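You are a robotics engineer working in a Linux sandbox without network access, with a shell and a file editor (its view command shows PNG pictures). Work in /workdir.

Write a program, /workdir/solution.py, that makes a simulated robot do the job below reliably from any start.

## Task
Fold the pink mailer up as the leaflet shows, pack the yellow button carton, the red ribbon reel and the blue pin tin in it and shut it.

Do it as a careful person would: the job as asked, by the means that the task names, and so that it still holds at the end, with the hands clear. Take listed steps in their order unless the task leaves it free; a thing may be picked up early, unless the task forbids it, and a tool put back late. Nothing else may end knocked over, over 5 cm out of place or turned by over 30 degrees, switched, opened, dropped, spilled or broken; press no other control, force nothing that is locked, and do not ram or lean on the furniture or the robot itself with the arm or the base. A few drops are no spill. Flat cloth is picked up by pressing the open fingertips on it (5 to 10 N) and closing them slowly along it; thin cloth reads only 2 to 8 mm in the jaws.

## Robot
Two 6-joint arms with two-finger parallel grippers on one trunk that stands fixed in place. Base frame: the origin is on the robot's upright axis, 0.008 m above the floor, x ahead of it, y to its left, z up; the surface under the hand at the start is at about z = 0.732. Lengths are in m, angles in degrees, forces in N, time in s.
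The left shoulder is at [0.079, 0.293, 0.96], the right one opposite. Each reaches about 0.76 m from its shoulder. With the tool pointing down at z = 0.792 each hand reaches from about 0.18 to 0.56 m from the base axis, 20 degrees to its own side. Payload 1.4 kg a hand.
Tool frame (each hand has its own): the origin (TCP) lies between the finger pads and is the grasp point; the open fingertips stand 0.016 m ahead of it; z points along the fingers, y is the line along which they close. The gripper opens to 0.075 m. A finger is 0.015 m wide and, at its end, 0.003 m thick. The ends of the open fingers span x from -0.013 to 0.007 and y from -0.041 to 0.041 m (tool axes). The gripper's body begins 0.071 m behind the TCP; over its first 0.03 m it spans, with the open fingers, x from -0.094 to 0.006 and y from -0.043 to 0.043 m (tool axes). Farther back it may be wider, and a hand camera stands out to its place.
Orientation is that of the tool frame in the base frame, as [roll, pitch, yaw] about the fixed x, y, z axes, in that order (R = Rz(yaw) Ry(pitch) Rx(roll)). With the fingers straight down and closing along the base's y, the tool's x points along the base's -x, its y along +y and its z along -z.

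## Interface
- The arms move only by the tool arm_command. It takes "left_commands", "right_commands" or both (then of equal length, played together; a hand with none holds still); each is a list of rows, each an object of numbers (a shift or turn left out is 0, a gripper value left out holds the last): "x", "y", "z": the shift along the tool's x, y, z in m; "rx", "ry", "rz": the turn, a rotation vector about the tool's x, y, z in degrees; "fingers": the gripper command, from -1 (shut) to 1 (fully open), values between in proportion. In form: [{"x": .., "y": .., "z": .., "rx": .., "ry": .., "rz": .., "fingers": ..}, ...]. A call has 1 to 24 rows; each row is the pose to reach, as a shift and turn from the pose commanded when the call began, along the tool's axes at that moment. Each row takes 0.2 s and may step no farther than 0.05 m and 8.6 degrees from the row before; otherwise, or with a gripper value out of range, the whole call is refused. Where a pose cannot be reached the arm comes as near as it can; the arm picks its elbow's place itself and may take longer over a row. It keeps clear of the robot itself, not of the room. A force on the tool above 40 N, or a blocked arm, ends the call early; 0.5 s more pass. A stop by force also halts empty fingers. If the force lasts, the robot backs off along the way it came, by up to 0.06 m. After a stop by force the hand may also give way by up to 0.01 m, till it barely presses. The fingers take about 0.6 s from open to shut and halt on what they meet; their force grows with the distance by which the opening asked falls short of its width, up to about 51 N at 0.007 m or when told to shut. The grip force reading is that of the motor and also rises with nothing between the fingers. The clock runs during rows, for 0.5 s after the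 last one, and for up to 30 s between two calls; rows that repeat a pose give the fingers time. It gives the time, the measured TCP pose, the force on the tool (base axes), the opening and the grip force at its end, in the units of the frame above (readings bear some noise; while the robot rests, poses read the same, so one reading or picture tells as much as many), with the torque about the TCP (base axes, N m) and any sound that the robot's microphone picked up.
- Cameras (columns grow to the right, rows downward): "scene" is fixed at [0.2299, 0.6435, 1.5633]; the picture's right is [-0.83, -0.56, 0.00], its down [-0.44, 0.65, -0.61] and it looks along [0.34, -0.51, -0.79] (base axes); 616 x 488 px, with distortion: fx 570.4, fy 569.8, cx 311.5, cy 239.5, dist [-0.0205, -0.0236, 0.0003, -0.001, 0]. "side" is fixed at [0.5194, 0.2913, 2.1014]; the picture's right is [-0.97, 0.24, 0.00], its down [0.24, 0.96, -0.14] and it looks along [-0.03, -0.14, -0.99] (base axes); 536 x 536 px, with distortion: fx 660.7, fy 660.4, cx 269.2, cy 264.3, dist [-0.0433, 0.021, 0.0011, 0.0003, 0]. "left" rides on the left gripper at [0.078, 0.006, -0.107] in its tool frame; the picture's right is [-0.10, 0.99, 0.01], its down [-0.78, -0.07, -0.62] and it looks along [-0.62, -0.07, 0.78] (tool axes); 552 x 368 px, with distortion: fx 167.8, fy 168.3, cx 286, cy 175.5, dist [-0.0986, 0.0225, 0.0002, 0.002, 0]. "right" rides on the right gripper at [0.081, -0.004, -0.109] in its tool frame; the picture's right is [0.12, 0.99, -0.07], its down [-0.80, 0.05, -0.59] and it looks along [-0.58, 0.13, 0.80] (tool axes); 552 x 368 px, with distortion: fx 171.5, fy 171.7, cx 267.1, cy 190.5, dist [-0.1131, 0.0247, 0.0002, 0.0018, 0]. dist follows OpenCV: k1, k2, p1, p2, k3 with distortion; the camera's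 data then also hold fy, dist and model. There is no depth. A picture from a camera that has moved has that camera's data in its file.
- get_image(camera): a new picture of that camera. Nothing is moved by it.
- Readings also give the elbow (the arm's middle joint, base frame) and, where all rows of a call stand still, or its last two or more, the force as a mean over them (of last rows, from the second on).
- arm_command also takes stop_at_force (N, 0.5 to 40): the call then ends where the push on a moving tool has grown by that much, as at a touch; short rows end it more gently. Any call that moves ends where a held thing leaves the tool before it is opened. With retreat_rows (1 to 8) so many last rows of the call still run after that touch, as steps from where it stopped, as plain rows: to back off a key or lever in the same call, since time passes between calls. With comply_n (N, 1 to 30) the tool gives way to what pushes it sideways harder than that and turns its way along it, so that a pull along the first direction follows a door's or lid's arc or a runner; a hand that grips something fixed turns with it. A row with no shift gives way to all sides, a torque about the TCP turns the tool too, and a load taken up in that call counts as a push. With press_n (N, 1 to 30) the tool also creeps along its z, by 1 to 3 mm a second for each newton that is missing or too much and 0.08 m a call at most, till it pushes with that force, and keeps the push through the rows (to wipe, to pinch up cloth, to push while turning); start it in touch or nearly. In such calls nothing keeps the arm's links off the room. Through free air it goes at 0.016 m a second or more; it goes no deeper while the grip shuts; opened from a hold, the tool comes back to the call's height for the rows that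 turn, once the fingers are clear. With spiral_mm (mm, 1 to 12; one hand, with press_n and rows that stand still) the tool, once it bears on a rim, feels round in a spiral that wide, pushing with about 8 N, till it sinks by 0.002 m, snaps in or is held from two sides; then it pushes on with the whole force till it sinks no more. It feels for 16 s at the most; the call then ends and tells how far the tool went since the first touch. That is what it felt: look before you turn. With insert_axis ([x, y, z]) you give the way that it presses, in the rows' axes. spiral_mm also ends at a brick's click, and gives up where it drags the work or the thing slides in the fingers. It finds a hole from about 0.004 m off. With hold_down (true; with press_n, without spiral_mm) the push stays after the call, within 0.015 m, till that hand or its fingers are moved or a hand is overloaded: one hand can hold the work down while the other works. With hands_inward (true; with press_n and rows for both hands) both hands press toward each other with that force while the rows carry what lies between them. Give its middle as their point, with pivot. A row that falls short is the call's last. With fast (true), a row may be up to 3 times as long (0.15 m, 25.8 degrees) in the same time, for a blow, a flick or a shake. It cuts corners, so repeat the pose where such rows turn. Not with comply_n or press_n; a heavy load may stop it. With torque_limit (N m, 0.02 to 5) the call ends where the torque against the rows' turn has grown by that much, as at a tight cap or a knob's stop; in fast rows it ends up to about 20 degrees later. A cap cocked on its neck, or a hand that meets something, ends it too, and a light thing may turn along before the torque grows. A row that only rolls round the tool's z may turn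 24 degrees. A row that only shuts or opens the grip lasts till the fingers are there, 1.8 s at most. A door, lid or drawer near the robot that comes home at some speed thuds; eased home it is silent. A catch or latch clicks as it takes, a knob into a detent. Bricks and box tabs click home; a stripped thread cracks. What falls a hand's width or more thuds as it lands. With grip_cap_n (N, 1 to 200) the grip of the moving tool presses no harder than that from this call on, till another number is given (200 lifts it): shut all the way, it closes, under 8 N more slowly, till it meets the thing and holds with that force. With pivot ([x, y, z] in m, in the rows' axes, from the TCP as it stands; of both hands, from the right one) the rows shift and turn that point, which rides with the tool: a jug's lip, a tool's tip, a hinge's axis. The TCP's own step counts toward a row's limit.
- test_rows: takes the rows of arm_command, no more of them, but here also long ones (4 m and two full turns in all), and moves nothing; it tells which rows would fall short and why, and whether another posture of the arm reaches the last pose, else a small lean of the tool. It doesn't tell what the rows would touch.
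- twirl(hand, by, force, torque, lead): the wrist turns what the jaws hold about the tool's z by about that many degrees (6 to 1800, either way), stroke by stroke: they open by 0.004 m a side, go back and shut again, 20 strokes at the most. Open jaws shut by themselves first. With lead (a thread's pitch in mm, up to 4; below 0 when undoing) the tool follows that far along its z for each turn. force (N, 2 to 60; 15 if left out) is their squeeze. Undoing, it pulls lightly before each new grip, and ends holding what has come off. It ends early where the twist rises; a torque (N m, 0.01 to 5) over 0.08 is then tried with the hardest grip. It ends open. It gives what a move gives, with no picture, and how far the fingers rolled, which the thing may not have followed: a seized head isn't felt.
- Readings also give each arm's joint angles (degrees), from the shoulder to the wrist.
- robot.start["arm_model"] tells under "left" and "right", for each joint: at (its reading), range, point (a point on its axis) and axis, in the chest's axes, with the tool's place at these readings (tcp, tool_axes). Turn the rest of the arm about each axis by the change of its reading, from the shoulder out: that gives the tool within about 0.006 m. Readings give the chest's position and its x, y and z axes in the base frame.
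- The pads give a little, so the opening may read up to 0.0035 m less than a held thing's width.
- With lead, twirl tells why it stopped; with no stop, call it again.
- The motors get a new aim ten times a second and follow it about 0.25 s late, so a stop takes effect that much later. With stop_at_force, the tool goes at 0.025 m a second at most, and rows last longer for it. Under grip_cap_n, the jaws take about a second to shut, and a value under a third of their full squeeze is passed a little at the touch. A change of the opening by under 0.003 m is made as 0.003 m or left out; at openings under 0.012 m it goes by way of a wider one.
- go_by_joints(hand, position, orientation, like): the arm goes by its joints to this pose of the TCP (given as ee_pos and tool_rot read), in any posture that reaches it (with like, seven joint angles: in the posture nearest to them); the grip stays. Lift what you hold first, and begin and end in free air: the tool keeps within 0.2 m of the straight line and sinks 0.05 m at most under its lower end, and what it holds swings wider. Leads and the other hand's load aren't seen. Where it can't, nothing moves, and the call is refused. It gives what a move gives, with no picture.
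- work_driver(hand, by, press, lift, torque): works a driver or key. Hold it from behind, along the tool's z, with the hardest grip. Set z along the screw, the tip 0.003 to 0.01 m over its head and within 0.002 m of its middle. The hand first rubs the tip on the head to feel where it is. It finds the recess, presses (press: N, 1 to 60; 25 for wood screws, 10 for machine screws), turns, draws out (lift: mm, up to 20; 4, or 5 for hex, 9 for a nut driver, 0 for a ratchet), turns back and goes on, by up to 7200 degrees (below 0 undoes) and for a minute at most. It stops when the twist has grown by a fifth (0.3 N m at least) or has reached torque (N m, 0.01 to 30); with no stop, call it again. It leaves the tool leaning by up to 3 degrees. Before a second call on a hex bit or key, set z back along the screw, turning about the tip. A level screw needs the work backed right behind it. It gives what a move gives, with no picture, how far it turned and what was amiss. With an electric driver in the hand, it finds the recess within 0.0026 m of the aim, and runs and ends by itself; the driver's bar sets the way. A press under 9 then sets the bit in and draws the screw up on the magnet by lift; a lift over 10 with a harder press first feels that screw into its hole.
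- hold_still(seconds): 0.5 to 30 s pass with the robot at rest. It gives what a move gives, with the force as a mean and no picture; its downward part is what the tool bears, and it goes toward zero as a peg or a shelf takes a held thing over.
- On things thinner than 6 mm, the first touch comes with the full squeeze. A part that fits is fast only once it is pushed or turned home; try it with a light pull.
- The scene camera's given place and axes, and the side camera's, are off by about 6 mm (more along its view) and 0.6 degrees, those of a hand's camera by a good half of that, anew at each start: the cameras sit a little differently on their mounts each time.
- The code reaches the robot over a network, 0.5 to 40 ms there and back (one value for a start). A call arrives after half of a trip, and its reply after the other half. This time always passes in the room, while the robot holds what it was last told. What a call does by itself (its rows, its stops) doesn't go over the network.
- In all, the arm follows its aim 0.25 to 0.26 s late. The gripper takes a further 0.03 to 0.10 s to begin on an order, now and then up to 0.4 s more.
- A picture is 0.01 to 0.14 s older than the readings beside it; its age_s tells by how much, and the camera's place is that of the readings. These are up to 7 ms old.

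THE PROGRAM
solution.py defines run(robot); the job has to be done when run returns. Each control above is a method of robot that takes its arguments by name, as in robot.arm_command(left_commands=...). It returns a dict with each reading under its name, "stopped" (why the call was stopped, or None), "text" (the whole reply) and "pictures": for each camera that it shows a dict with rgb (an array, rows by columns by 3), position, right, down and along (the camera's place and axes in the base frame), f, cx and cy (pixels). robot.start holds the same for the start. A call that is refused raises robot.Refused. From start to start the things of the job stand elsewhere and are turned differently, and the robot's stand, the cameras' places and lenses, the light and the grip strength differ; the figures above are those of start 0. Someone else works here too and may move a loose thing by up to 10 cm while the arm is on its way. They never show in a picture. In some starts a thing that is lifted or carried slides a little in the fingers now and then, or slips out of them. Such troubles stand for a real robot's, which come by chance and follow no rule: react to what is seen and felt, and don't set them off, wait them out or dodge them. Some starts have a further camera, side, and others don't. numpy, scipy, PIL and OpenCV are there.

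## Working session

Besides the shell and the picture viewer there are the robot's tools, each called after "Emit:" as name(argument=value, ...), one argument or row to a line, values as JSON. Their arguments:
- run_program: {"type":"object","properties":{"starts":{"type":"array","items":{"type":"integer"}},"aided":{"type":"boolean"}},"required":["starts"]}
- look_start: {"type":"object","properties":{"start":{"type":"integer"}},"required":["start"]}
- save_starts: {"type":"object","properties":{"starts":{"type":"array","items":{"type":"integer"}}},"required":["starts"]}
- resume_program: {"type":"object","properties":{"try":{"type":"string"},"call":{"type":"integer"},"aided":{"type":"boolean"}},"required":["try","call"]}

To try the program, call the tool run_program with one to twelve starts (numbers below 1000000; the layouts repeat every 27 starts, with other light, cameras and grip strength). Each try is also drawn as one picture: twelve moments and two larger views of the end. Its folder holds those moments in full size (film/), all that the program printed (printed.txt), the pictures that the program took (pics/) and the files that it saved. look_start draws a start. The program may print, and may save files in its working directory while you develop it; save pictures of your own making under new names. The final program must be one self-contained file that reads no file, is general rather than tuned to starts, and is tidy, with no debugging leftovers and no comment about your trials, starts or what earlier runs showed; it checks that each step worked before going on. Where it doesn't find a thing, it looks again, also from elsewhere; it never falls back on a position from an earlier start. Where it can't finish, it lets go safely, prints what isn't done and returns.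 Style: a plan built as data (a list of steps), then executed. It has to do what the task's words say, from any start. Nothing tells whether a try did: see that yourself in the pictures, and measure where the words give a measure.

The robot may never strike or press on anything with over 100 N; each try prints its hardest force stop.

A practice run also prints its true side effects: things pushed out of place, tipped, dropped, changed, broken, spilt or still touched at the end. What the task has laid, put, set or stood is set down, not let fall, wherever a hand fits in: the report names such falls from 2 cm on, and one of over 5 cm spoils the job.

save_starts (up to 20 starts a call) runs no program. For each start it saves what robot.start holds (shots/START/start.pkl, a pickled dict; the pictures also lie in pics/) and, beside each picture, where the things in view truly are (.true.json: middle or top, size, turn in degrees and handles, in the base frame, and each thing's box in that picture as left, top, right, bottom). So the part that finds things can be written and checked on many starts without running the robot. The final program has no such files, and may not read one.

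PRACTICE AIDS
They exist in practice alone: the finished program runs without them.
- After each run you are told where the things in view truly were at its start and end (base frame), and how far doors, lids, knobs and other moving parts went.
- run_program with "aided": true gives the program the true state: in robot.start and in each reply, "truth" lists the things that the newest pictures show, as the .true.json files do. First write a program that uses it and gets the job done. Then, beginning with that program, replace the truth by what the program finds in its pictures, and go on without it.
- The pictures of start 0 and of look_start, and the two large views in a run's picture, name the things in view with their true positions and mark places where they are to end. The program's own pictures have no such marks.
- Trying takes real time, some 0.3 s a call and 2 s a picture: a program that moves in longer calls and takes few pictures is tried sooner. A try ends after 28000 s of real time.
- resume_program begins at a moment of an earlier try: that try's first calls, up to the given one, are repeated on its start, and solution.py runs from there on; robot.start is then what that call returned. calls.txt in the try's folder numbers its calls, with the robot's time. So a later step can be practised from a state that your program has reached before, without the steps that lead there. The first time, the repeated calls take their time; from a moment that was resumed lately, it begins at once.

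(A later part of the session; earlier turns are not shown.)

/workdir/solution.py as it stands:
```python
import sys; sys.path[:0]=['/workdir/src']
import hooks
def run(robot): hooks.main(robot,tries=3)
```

```bash
cd /workdir && ls && wc -l src/*.py && cat build.py && cat stub.sh && cat lg.sh && cat mv.sh && ls runs 2>/dev/null | tail -20
```

```text
build.py
callno.sh
dev
last.sh
lg.sh
logs.sh
mv.sh
pics
runs
shots
show.sh
solution.py
src
start0
stub.sh
table.pkl
tmp
   66 src/a_geometry.py
  142 src/b_arm.py
  117 src/c_mailer.py
  225 src/d_vision.py
  212 src/e_hand.py
  102 src/f_job.py
  185 src/g_survey.py
  281 src/h_walls.py
  108 src/hooks.py
  226 src/i_packing.py
   98 src/j_lid.py
  112 src/z_plan.py
 1874 total
import glob,re
parts=[]
for f in sorted(glob.glob('/workdir/src/?_*.py')):
    parts.append(re.sub(r'\Afrom \w+ import \*\n+','',open(f).read()).rstrip('\n'))
open('/workdir/solution.py','w').write('\n\n\n'.join(parts)+'\n')
#!/bin/bash
# stub.sh ARGS: solution.py becomes the development stub
printf "import sys; sys.path[:0]=['/workdir/src']\nimport hooks\ndef run(robot): hooks.main(robot,$1)\n" > /workdir/solution.py
#!/bin/bash
# lg.sh RUN: failures and the fold results in short
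cd /workdir; for d in runs/$1*; do echo "== $d $(grep -E '\] .* ok' $d/log.txt | sed -E 's/^#[0-9]+ [0-9]+s \[([0-9]+)\].* ok [-0-9,]+/\1:/' | grep = | tr '\n' ' ')"; grep -E 'FAIL|EXTRA|CRASH|Error' $d/log.txt | grep -v "'heard': 'click" | sed 's/the \(left\|right\) hand is caught on something/caught/; s/Trouble//' | cut -c1-${2:-170}; done; date +%H:%M
#!/bin/bash
# mv.sh RUN from to
awk -v a=$2 -v b=$3 '{n=substr($1,2)+0; if(n>=a&&n<=b) print}' /workdir/runs/$1*/moves.txt | sed 's/-0\b/0/g' | cut -c1-${4:-140}
109_start2
109_start21
109_start23
109_start26
109_start5
109_start8
109_start9
110_start0
111_start18
111_start19
111_start2
111_start28
111_start33
111_start35
111_start38
111_start41
111_start42
111_start48
111_start5
111_start52
```

```bash
cd /workdir && cat src/a_geometry.py src/b_arm.py src/c_mailer.py
```

```text
"""Folds the pink mailer, packs the carton, the reel and the tin in it and shuts it.

Lengths are in millimetres and angles in degrees. Hand poses are written in the mailer's own
frame: u toward the lid, v to the left, w up, from the middle of its base. They are given for
the left hand and mirrored for the right one.
"""
from contextlib import suppress
from dataclasses import dataclass, field, replace
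from itertools import product

import cv2
import numpy as np
from numpy import interp
from numpy.linalg import norm
from scipy.spatial.transform import Rotation

X, Y, Z = np.eye(3)
HANDS = ('left', 'right')
OTHER = {'left': 'right', 'right': 'left'}


class Trouble(Exception):
    """A step did not go as it should."""


class OutOfReach(Trouble):
    """A move cannot be made, and was not begun."""


# ---------------------------------------------------------------- geometry

def unit(v):
    return v / (norm(v, axis=-1, keepdims=True) + 1e-12)


def dot(a, b):
    return (a * b).sum(-1)


def cross(a, b):
    return a[..., [1, 2, 0]] * b[..., [2, 0, 1]] - a[..., [2, 0, 1]] * b[..., [1, 2, 0]]


def rotation(vector):
    return cv2.Rodrigues(np.radians(np.asarray(vector, float)))[0]


def rot(axis, angle):
    return rotation(axis * angle)


def turn(matrix):
    """The rotation vector of a matrix."""
    sine = (matrix - matrix.T)[[2, 0, 1], [1, 2, 0]] / 2
    return unit(sine) * np.degrees(np.arctan2(norm(sine), (np.trace(matrix) - 1) / 2))


def jacobian(function, x, step=1e-3):
    y = function(x)
    return y, np.stack([(function(x + step * e) - y) / step for e in np.eye(len(x))], -1)


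def pose_of(picture):
    """A camera's axes and place as its own data give them."""
    left, _, right = np.linalg.svd(np.stack([picture[k] for k in ('right', 'down', 'along')], 1))
    return left @ right, 1000 * np.array(picture['position'])
from a_geometry import *


# ---------------------------------------------------------------- one arm

JOINTS = [0, 1, 3, 4, 5, 6]                            # the readings of the six joints that move
TIP = 16                                               # from the TCP to the fingertips
STIFFNESS = np.radians([80, 80, 80, 10, 10, 10])       # N m for each degree that a joint lags
FRICTION = np.array([.48, .48, .5, 1.05, 1.05, .78])   # lag of a joint that bears nothing
BINDING = np.array([0, .135, .13, .22, .1, 0])         # more lag, for each N m that it bears
DROOP = np.array([0, .033, .027, .06, .2, 0])          # sag, for each N m that it bears
MASSES = np.array([1.3, .9, .46, .36, .6])
MIDDLE = np.array([380, 100, 820])

# How an arm differs from its readings: name -> (the likeliest values, their spread).
ERRORS = {
    'zeros': ([0] * 6, [1, 1, 1, 3, 3, 3]),
    'play': ([-.2, -.06, -.05, -.08, -.16, -.05], [.05] * 6),
    'shift': ([0] * 3, [20] * 3),
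    'tilt': ([0, -.7, 0], [.5, .5, 1.5]),
    'links': ([0] * 7, [6, 2, 2, 2, 2, 2, 2]),
    'warp': ([0] * 9, [.01] * 9),
    'camera turn': ([0] * 3, [.4] * 3),
    'camera shift': ([0] * 3, [3, 3, 4])}


def tool_pose(reply, side):
    roll, pitch, yaw = reply[f'{side}_tool_rot']
    return 1000 * np.array(reply[f'{side}_ee_pos']), rot(Z, yaw) @ rot(Y, pitch) @ rot(X, roll)


class Arm:
    """Where the fingertips and the hand's camera are for given joint angles, and the reverse."""

    def __init__(self, start, side):
        model = {key: np.array(value) for key, value in start['arm_model'][side].items()}
        chest, centre = np.array(start['chest axes']), np.array(start['chest position'])
        self.home, self.limits = model['at'][JOINTS], model['range'][JOINTS].T
        self.pivots = 1000 * (model['point'][JOINTS] @ chest + centre)
        self.spindles = unit(model['axis'][JOINTS] @ chest)
        self.skews = cross(np.eye(3), self.spindles[:, None])
        place, self.home_axes = tool_pose(start, side)
        self.home_tip = 1000 * (model['tcp'] @ chest + centre) + TIP * self.home_axes[:, 2]
        axes, eye = pose_of(start['pictures'][side])
        self.mount = self.home_axes.T @ axes, (eye - place) @ self.home_axes - TIP * Z
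        self.errors = {name: np.array(likely, float) for name, (likely, _) in ERRORS.items()}

    def chain(self, angles):
        """Fingertips, tool axes, and the joints' pivots and spindles, as the robot reckons them."""
        swing = np.radians(angles - self.home)[:, None, None]
        turns = np.eye(3) + np.sin(swing) * self.skews + (1 - np.cos(swing)) * self.skews @ self.skews
        axes, shift, pivots, spindles = np.eye(3), 0, np.empty((6, 3)), np.empty((6, 3))
        for i in range(6):
            pivots[i], spindles[i] = axes @ self.pivots[i] + shift, axes @ self.spindles[i]
            axes = axes @ turns[i]
            shift = pivots[i] - axes @ self.pivots[i]
        return axes @ self.home_tip + shift, axes @ self.home_axes, pivots, spindles

    def true(self, angles):
        """The same, with the fingertips and the tool axes where they truly are."""
        errors = self.errors
        tip, axes, pivots, spindles = self.chain(angles + errors['zeros'])
        links = np.vstack([unit(np.diff(pivots, axis=0)), spindles[[1, 4]]])
        tip, tilt = tip - MIDDLE, rotation(errors['tilt'])
        tip = tip + errors['links'] @ links + tip @ errors['warp'].reshape(3, 3)
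        return tilt @ tip + MIDDLE + errors['shift'], tilt @ axes, pivots + errors['shift'], spindles

    def camera(self, angles):
        tip, axes, _, _ = self.true(angles)
        return (axes @ rotation(self.errors['camera turn']) @ self.mount[0],
                tip + axes @ (self.mount[1] + self.errors['camera shift']))

    def calibrate(self, sights):
        """Fits the errors to sights of (readings, way of running, camera axes and place, weights)."""
        likely, spread = (np.concatenate(part) for part in zip(*ERRORS.values()))
        ends = np.cumsum([len(values) for values in self.errors.values()])

        def misses(x):
            self.errors = dict(zip(ERRORS, np.split(likely + spread * x, ends)))
            result = [x]
            for readings, running, axes, eye, weights in sights:
                own_axes, own_eye = self.camera(readings + self.errors['play'] * running)
                result.append(weights @ np.r_[turn(own_axes @ axes.T), own_eye - eye])
            return np.concatenate(result)

        x = (np.concatenate(list(self.errors.values())) - likely) / spread
        trust = 1
        for _ in range(3):
            miss, slope = jacobian(misses, x)
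            x = x - np.linalg.solve(slope.T * trust @ slope, slope.T * trust @ miss)
            left = (misses(x)[len(x):].reshape(-1, 6) ** 2).mean(1)
            trust = np.r_[np.ones(len(x)), np.repeat(1 / (1 + left / 6), 6)]
        return np.sqrt(np.median(left))

    def solve(self, tip, axes, angles):
        """Joint angles for a pose, and the miss. At a joint's limit the hand's lean gives way."""
        low, high = self.limits[0] + (6, 6, 33, 6, 6, 6), self.limits[1] - 6
        angles = np.clip(angles, low, high)
        for _ in range(50):
            own_tip, own_axes, pivots, spindles = self.true(angles)
            miss = np.r_[tip - own_tip, 20 * np.radians(turn(axes @ own_axes.T))]
            slope = np.hstack([cross(spindles, own_tip - pivots), 20 * spindles])
            for _ in range(3):
                damping = (1 + .1 * miss @ miss) * np.eye(6)
                step = np.degrees(np.linalg.solve(slope @ slope.T + damping, slope @ miss))
                stuck = (angles <= low) & (step < 0) | (angles >= high) & (step > 0)
                if not stuck.any():
                    break
                slope[stuck] = 0
            angles = np.clip(angles + step * 25 / max(abs(step).max(), 25), low, high)
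            if abs(step).max() < .05:
                break
        return angles, norm(miss)

    def lead(self, angles, running):
        """How far the joints must be sent past their aim to make up for friction and weight."""
        _, axes, pivots, spindles = self.chain(angles)
        centres = np.vstack([(pivots[1:5] + pivots[2:]) / 2, pivots[5] + 40 * axes[:, 2]])
        levers = dot(cross(Z, centres - pivots[:, None]), spindles[:, None])
        borne = np.triu(levers, -1) @ MASSES * 9.81e-3
        return running * (FRICTION + BINDING * abs(borne) - self.errors['play']) - DROOP * borne

    def rods(self, angles, gap):
        """The arm's shape, a rod to a row: start, end, radius. The first two are the camera."""
        tip, axes, pivots, spindles = self.true(angles)
        hand = [((0, 0, -138), (85, 0, -138), 6), ((88, 0, -135), (88, 0, -133), 22),
                ((-44, 0, -117), (-44, 0, -200), 31), ((-88, -37, -93), (-88, 37, -93), 6)]
        hand += [((x, -28, -104), (x, 28, -104), 20) for x in (-12, -44, -76)]
        hand += [((0, sign * (gap / 2 + 2), -3), (x, sign * (gap / 2 + y), -87), 3)
                 for sign in (-1, 1) for x, y in ((3, 3), (0, 15), (-20, 12), (-40, 9), (-60, 6))]
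        wrist, elbow = pivots[4], pivots[2]
        arm = [(wrist - 40 * spindles[4], wrist + 30 * spindles[4], 35),
               (pivots[3], wrist + 20 * spindles[4], 33), (elbow, pivots[3], 35), (pivots[1], elbow, 48)]
        return np.array([(*tip + axes @ a, *tip + axes @ b, radius) for a, b, radius in hand]
                        + [(*a, *b, radius) for a, b, radius in arm])


def clearance(rods, balls):
    """The least distance between rods and balls (rows of centre and radius)."""
    offsets, span = balls[:, None, :3] - rods[:, :3], rods[:, 3:6] - rods[:, :3]
    offsets -= np.clip(dot(offsets, span) / dot(span, span), 0, 1)[..., None] * span
    return (norm(offsets, axis=-1) - rods[:, 6] - balls[:, 3:]).min()
from b_arm import *


# ---------------------------------------------------------------- the mailer

HALF_CARD = 1.5


def die_cut():
    """name -> (parent, point on the crease, crease axis, outline), all on the flat blank."""
    def both(half):
        return half + [(u, -v) for u, v in reversed(half)]

    panels = {
        'base': (None, 0 * X, Z, both([(-59, 93.3), (59, 93.3)])),
        'front': ('base', -59 * X, Y,
                  both([(-59, 90), (-121.3, 90), (-121.3, 10.5), (-113.8, 7.5), (-110.6, 1)])),
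        'back': ('base', 59 * X, -Y, both([(59, 90), (122.2, 90)])),
        'lid': ('back', 122.2 * X, -Y, both([(122.2, 82), (236.8, 82)])),
        'tuck': ('lid', 236.8 * X, -Y,
                 both([(236.8, 77), (273, 76.6), (282.5, 73.3), (289.8, 66.5), (293.2, 57)]))}
    for side, sign in zip(HANDS, (1, -1)):
        for name, parent, outline in (
                ('front ear', 'front', [(-62.5, 90), (-62.5, 139.5), (-66, 143), (-103.6, 143),
                                        (-117.7, 118), (-119.3, 90)]),
                ('back ear', 'back', [(62.5, 90), (62.5, 139.5), (66, 143), (104.5, 143),
                                      (118.5, 118), (120.3, 90)]),
                ('outer', 'base', [(-60.5, 93.3), (-60.5, 156.4), (60.5, 156.4), (60.5, 93.3)]),
                ('top', f'{side} outer', [(-56, 156.4), (-56, 163), (56, 163), (56, 156.4)]),
                ('inner', f'{side} top', [(-56, 163), (-53.4, 222.7), (53.4, 222.7), (56, 163)]),
                ('wing', 'lid', [(125, 82), (127, 92), (133.5, 103.3), (147, 118), (172.6, 134.6),
                                 (211.6, 134.6), (229.8, 82)])):
            panels[f'{side} {name}'] = (parent, sign * outline[0][1] * Y, sign * X,
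                                        [(u, sign * v) for u, v in outline])
    return panels


class Blank:
    """The panels' shapes: which panel lies where, points along their edges and inside them."""

    def __init__(self):
        panels = die_cut()
        self.names = list(panels)
        self.creases = [(self.names.index(parent), point, axis)
                        for parent, point, axis, _ in panels.values() if parent]
        self.carries = np.eye(len(panels), dtype=bool)
        for i, (parent, _, _) in enumerate(self.creases, 1):
            self.carries[:, i] |= self.carries[:, parent]
        self.chart = np.full((1280, 1280), 255, np.uint8)
        edges = []
        for i, (_, _, _, outline) in enumerate(panels.values()):
            cv2.fillPoly(self.chart, [np.int32(np.round(2 * np.array(outline))) + 640], i)
            corners = np.c_[outline, np.zeros(len(outline))]
            sides = np.roll(corners, -1, 0) - corners
            up = unit(cross(corners, sides).sum(0))
            for corner, side in zip(corners, sides):
                count = int(norm(side) / 4)
                edges += [(i, corner + (k + .5) / count * side, cross(unit(side), up))
                          for k in range(count)]
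        panel, point, normal = map(np.array, zip(*edges))
        plain = (abs(point[:, 1]) < 222) | (abs(abs(point[:, 0]) - 31) > 15)
        self.panel, self.point, self.normal = panel[plain], point[plain], normal[plain]
        self.cut = self.panel_at(self.point + 1.5 * self.normal) == 255
        grid = np.array(list(product(range(-110, 290, 20), range(-210, 220, 20), [0.])))
        self.inside = grid[self.panel_at(grid) < 255]

    def panel_at(self, points):
        cells = np.clip(2 * points[..., :2] + 640.5, 0, 1279).astype(int)
        return self.chart[cells[..., 1], cells[..., 0]]


BLANK = Blank()


@dataclass
class Mailer:
    """Where the mailer is, and how far each crease is folded."""
    origin: np.ndarray
    yaw: float
    folds: dict = field(default_factory=lambda: dict.fromkeys(BLANK.names[1:], 0.))

    def folded(self, folds):
        return replace(self, folds={**self.folds, **folds})

    def frames(self):
        """For each panel, the turn and the shift that take it from the flat blank to the room."""
        turns, shifts = [rot(Z, self.yaw)], [self.origin]
        for (parent, point, axis), angle in zip(BLANK.creases, self.folds.values()):
            turns.append(turns[parent] @ rot(axis, angle))
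            shifts.append(shifts[parent] + (turns[parent] - turns[-1]) @ point)
        return np.array(turns), np.array(shifts)

    def place(self, panels, points):
        turns, shifts = self.frames()
        return dot(turns[panels], points[:, None]) + shifts[panels]

    def apart(self, other):
        """About how far the rim of this mailer is from that of another."""
        return norm(self.origin - other.origin) + 2.2 * abs(self.yaw - other.yaw)

    def holds(self, point):
        return (abs((point - self.origin) @ rot(Z, self.yaw)) < (59, 90, 63)).all()

    def balls(self):
        points = np.vstack([BLANK.inside, (BLANK.point - 2 * BLANK.normal)[BLANK.cut][::3]])
        panels = np.r_[BLANK.panel_at(BLANK.inside), BLANK.panel[BLANK.cut][::3]]
        return np.c_[self.place(panels, points), np.full(len(points), 2)]

    def first_hit(self, eye, points, limit=np.inf):
        """The panel seen from the eye toward each point (limit 1: before it); -1 where there is none."""
        turns, shifts = self.frames()
        start = (eye - shifts)[:, None] @ turns
        rays = (points - eye) @ turns
        reach = (HALF_CARD * np.sign(start[..., 2]) - start[..., 2]) / (rays[..., 2] + 1e-9)
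        hit = BLANK.panel_at(start + reach[..., None] * rays) == np.arange(len(turns))[:, None]
        hit &= (reach > 0) & (reach < limit)
        return np.where(hit.any(0), np.where(hit, reach, np.inf).argmin(0), -1)
```

```bash
cd /workdir && cat src/e_hand.py src/f_job.py
```

```text
from d_vision import *


# ---------------------------------------------------------------- moving a hand

ROW_TIME = .2
ROW_KEYS = ('x', 'y', 'z', 'rx', 'ry', 'rz', 'fingers')
TRUNK = np.array([(x, y, 832, 20) for x in (110, 150) for y in range(-400, 401, 25)])


def leaning(yaw, pitch, lean):
    """Tool axes. At yaw 0 the jaws close along v and the camera is toward the robot; at yaw -90
    it is outward. Pitch tips the wrist toward the robot, lean tips it outward."""
    return rot(Y, -pitch) @ rot(X, -lean) @ rot(Z, yaw) @ np.diag([-1, 1, -1])


@dataclass(eq=False)
class Way:
    """A pose of the fingertips, their gap, and the force (N) and torque (N m) to exert there."""
    place: tuple
    axes: np.ndarray
    gap: float = 0
    force: tuple = (0, 0, 0)
    torque: tuple = (0, 0, 0)

    def but(self, shift=0, **changes):
        return replace(self, place=np.add(self.place, shift), **changes)

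    def back(self, distance):
        """Drawn back along the fingers, exerting nothing."""
        return Way(self.place - distance * self.axes[:, 2], self.axes, self.gap)

    def turned(self, by, about):
        return replace(self, place=about + rotation(by) @ (self.place - about), axes=rotation(by) @ self.axes)


def one_finger(place, axes, gap, toward, force=0 * Z, torque=0 * Z):
    """The pose with one fingertip at the place and the other on the given side of it."""
    half = np.sign(axes[:, 1] @ toward) * axes[:, 1] * gap / 2
    return Way(place + half, axes, gap, force, cross(force, half) / 1000 + torque)


PARK = Way((0, 190, 130), leaning(0, 20, 20))


class Hand(Arm):
    """Drives a soft arm: the joints are sent past their aim by as much as they will lag."""

    def __init__(self, job, side):
        super().__init__(job.robot.start, side)
        self.job, self.side, self.sign = job, side, 1 if side == 'left' else -1
        self.mirror = np.diag([1, self.sign, 1])
        self.sent, self.in_step = tool_pose(job.robot.start, side), True
        self.goal, self.readings, self.gap, self.width = self.home, self.home, 75, 75
        self.running, self.load, self.bias = np.zeros((3, 6))
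        self.holding = None

    @property
    def other(self):
        return self.job.hands[OTHER[self.side]]

    @property
    def angles(self):
        return self.readings + self.errors['play'] * self.running

    @property
    def lag(self):
        return norm(self.true(self.goal)[0] - self.true(self.angles)[0])

    @property
    def frame(self):
        return rot(Z, self.job.frame.yaw) @ self.mirror

    def in_room(self, way):
        return self.job.frame.origin + self.frame @ way.place, self.frame @ way.axes @ self.mirror

    def from_room(self, tip, axes, gap=0):
        return Way((tip - self.job.frame.origin) @ self.frame, self.frame.T @ axes @ self.mirror, gap)

    def here(self):
        return self.from_room(*self.true(self.goal)[:2], self.gap)

    def posture(self, way):
        """The joint angles that come nearest to a pose, and by how much they miss it."""
        tip, axes = self.in_room(way)
        starts = (np.r_[self.home[:5], roll] for roll in (0, -90, 90))
        return min((self.solve(tip, axes, start) for start in starts), key=lambda found: found[1])

    def rows(self, track):
        """The command for a track of (joint angles, gap, further angles that bear the load)."""
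        start, start_axes = self.sent
        rows = []
        for (goal, self.gap, self.load), (coming, _, _) in zip(track, track[1:] + track[-1:]):
            self.running, self.goal = np.clip(self.running + (goal - self.goal) / .15, -1, 1), goal
            haste = (coming - goal) * (0, 0, 0, .8, .6, .6)
            aim = goal + self.load + self.lead(goal, self.running) + haste
            tip, axes, _, _ = self.chain(np.clip(aim, *self.limits + [[.5], [-.5]]))
            self.sent = tip - TIP * axes[:, 2], axes
            row = np.r_[(self.sent[0] - start) @ start_axes / 1000, turn(start_axes.T @ axes),
                        np.clip(self.gap / 37.5 - 1, -1, 1)]
            rows.append(dict(zip(ROW_KEYS, row.tolist())))
        return rows

    def reach(self, tip, axes, angles):
        angles, miss = self.solve(tip, axes, angles)
        if miss > 10:
            raise OutOfReach(f'the {self.side} hand cannot reach that far')
        return angles

    def bearing(self, way, angles):
        """How far the joints must be sent past their aim to exert a pose's force and torque."""
        tip, _, pivots, spindles = self.true(angles)
        moments = cross(tip - pivots, self.frame @ way.force) / 1000 + self.sign * self.frame @ way.torque
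        return dot(moments, spindles) / STIFFNESS + self.bias

    def track(self, ways, speed=50, spin=35, keep=False):
        """Straight lines through the poses. keep: the bias that was learnt goes on."""
        self.bias = self.bias * keep
        (tip, axes, _, _), angles, gap, load = self.true(self.goal), self.goal, self.gap, self.load
        track = []
        for way in ways:
            end, end_axes = self.in_room(way)
            swing = turn(end_axes @ axes.T)
            time = max(norm(end - tip) / speed, norm(swing) / spin, abs(way.gap - gap) / 100,
                       abs(self.reach(end, end_axes, angles) - angles)[2] / 40,
                       norm(self.bearing(way, angles) - load) / 45)
            shares = np.linspace(0, 1, int(time / ROW_TIME) + 2)[1:]
            path = [angles := self.reach(tip + s * (end - tip), rotation(s * swing) @ axes, angles)
                    for s in shares]
            end_load = self.bearing(way, angles)
            track += [(step, gap + s * (way.gap - gap), load + s * (end_load - load))
                      for step, s in zip(path, shares)]
            tip, axes, gap, load = end, end_axes, way.gap, end_load
        return track

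    def go(self, *ways, grip=None, **how):
        self.job.play({self: self.track(ways, **how)}, grip)

    def swing(self, way):
        """Through free air to a pose, curving round the mailer, the other arm and the trunk."""
        (tip, axes), start = self.in_room(way), self.true(self.goal)[0]
        change = self.reach(tip, axes, self.posture(way)[0]) - self.goal
        rods = self.other.rods(self.other.angles, self.other.width)
        balls = np.vstack([TRUNK, self.job.mailer.balls()] + [
            np.c_[rods[:, :3] * s + rods[:, 3:6] * (1 - s), rods[:, 6]] for s in np.linspace(0, 1, 6)])

        def path(bulge, shares):
            for s in shares:
                angles = self.goal + s * change
                place = start + s * (tip - start) + np.sin(np.pi * s) * self.frame @ bulge
                yield self.solve(place, self.true(angles)[1], angles)[0]

        def risk(bulge):
            return norm(bulge) + sum(max(0, 25 - clearance(self.rods(angles, way.gap), balls)) ** 2
                                     for angles in path(bulge, np.arange(.1, 1, .115)))

        bulge = 0 * Z if risk(0 * Z) < 50 else min(product((0, -50), (0, 60), (0, 60)), key=risk)
        count = max(*abs(change) / (6, 6, 6, 7, 7, 9), norm(tip - start) / 35) + norm(bulge) / 25 + 3
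        shares = (1 - np.cos(np.linspace(0, np.pi, int(count))[1:])) / 2
        self.bias = 0 * self.bias
        self.job.play({self: [(angles, self.gap + s * (way.gap - self.gap), (1 - s) * self.load)
                              for angles, s in zip(path(bulge, shares), shares)]})

    def creep(self, way):
        """Comes to a pose with every joint running one way, and takes out the lag on the way."""
        end = self.reach(*self.in_room(way), self.goal)
        change, run_up = end - self.goal, np.array([.4, .4, .4, .8, .8, .8])
        far = end - np.sign(change) * np.maximum(abs(change), 2.5 * run_up)
        near = end - np.sign(change) * np.maximum(.35 * abs(change), run_up)
        path = np.r_[np.linspace(self.goal, far, 3)[1:], np.linspace(far, near, 6)[1:]]
        self.job.play({self: [(angles, way.gap, 0 * end) for angles in path]})
        self.bias = np.clip(self.goal - self.angles, -2 * run_up, 2 * run_up)
        self.job.play({self: [(near + s * (end - near), way.gap, s * self.bias) for s in (.25, .5, .75, 1)]})

    def follow(self, ways, limit=12, within=5, grip=None):
        """Goes from pose to pose against a load, leaning in by as much as the fingertips lag."""
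        for way in ways:
            for _ in range(4):
                self.go(way, speed=60, keep=True, grip=grip)
                lag, (tip, _, pivots, spindles) = self.goal - self.angles, self.true(self.angles)
                give = np.hstack([cross(spindles, tip - pivots), 50 * spindles]) / 1000 / STIFFNESS[:, None]
                if norm(np.linalg.lstsq(give, self.load + lag, rcond=.02)[0][:3]) > limit:
                    raise Trouble(f'the {self.side} hand is caught on something')
                self.bias = self.bias + .6 * lag
                if self.lag < within:
                    break
                self.running = np.clip(self.running + lag / .3, -1, 1)

    def press(self, way, force):
        self.go(way, *(way.but(force=-share * force * Z) for share in (.3, .65, 1)))
        self.running = 0 * self.running
        self.job.play({self: [(self.goal, self.gap, self.load)]})

    def park(self):
        if norm(self.here().place - PARK.place) > 15:
            self.swing(PARK)
        if not self.in_step:
            self.job.take(self.job.robot.go_by_joints(
                hand=self.side, position=(self.sent[0] / 1000).tolist(),
                orientation=Rotation.from_matrix(self.sent[1]).as_euler('xyz', degrees=True).tolist()))
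            self.in_step = True

    def let_go(self):
        """Stops pushing, opens the jaws if they hold something, backs off and parks."""
        self.goal, self.load = self.angles, self.goal + self.load - self.angles
        here = self.here()
        free = here.but(gap=min(self.width + 30, 75) if self.width > self.gap + 1 else self.gap)
        self.holding = None
        self.go(here, here, free)
        with suppress(OutOfReach):
            self.go(free.back(50).but(50 * Z), speed=100)
        self.park()
from e_hand import *


# ---------------------------------------------------------------- the robot and what it knows

class Job:
    """Both hands, the cameras, and the mailer as it was last seen."""

    def __init__(self, robot):
        self.robot = robot
        self.hands = {side: Hand(self, side) for side in HANDS}
        self.poses = {name: pose_of(picture) for name, picture in robot.start['pictures'].items()}
        self.casts = dict.fromkeys(self.poses, 0)
        self.mailer = self.frame = self.spot = self.table = None
        self.loose = set()      # the creases that are broken in and free to swing
        self.clicks = 0

    def take(self, reply):
        for side, hand in self.hands.items():
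            hand.readings = np.array(reply[f'{side}_joint angles'])[JOINTS]
            hand.width = 1000 * reply[f'{side}_grip_width']
        self.clicks += str(reply.get('heard')).count('click')
        return reply

    def wait(self, seconds):
        self.take(self.robot.hold_still(seconds=seconds))

    def command(self, tracks, grip):
        before = {hand: dict(vars(hand)) for hand in tracks}
        rows = {f'{hand.side}_commands': hand.rows(track) for hand, track in tracks.items()}
        try:
            if 'fall short' in (verdict := self.robot.test_rows(**rows)['text']):
                raise Trouble(verdict)
            return self.take(self.robot.arm_command(**rows, fast=True, **{'grip_cap_n': grip} if grip else {}))
        except (Trouble, self.robot.Refused) as refusal:
            for hand, state in before.items():
                vars(hand).update(state)
            raise OutOfReach(str(refusal)) from refusal

    def play(self, tracks, grip=None):
        """Runs the hands' tracks together."""
        count, done = max(map(len, tracks.values())), 0
        tracks = {hand: track + track[-1:] * (count - len(track)) for hand, track in tracks.items()}
        while done < count:
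            reply = self.command({hand: track[done:done + 24] for hand, track in tracks.items()}, grip)
            stopped = reply['stopped'] or ''
            halted = [hand for side, hand in self.hands.items()
                      if stopped or f'{side} hand out of reach' in reply['text']]
            for hand in halted:
                tracks.setdefault(hand, [(hand.goal, hand.gap, hand.load)] * count)
                hand.sent, hand.in_step = tool_pose(reply, hand.side), False
                hand.goal, hand.load = hand.angles, 0 * hand.load
            if 'left the tool' in stopped:
                done += int(stopped.split()[3]) - 1
            elif halted or max(hand.lag for hand in tracks) > 35:
                raise Trouble(stopped or 'a hand was held up on its way')
            else:
                done += 24

    def view(self, name, slack=None):
        picture = self.robot.get_image(camera=name)['pictures'][name]
        rods = np.vstack([hand.rods(hand.angles, hand.width)[2 * (side == name):]
                          for side, hand in self.hands.items()])
        if name in self.hands:
            pose, usual = self.hands[name].camera(self.hands[name].angles), (.4, 1.2)
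        else:
            pose, usual = self.poses[name], (.02, .3)
        return View(picture, pose, slack or usual, rods, self.casts[name])

    def expect(self, folds):
        self.mailer = self.mailer.folded(folds)
        self.loose |= set(folds)

    def settle(self, folds):
        self.mailer = self.mailer.folded(folds)
        self.loose -= set(folds)

    def look(self, *in_doubt):
        """Finds the mailer anew, and tries all angles for the folds that are in doubt."""
        views = [self.view(name) for name in self.poses]
        slack = np.r_[10, 10, 5, [4 * (name in self.loose) for name in self.mailer.folds]]

        def recognise(mailer):
            mailer, quality, _ = fit(mailer, views, slack, (16, 10, 6, 4, 2))
            for name in in_doubt:
                mailer, quality, _ = fit(scan_fold(mailer, views, name), views, slack, (10, 6, 4, 2))
            return mailer, quality

        found = recognise(self.mailer)
        if found[1] < .6:
            found = max(found, recognise(scan_place(self.mailer, views, 120, 36)), key=lambda f: f[1])
        if found[1] < .35:
            raise Trouble('the mailer is not in sight')
        self.mailer = self.frame = found[0]
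        return views

    def check(self, margin=12):
        """Looks once more just before a touch, in case the mailer has been moved."""
        before = self.frame
        self.look()
        if self.frame.apart(before) > margin:
            raise Trouble('the mailer has been moved')
```

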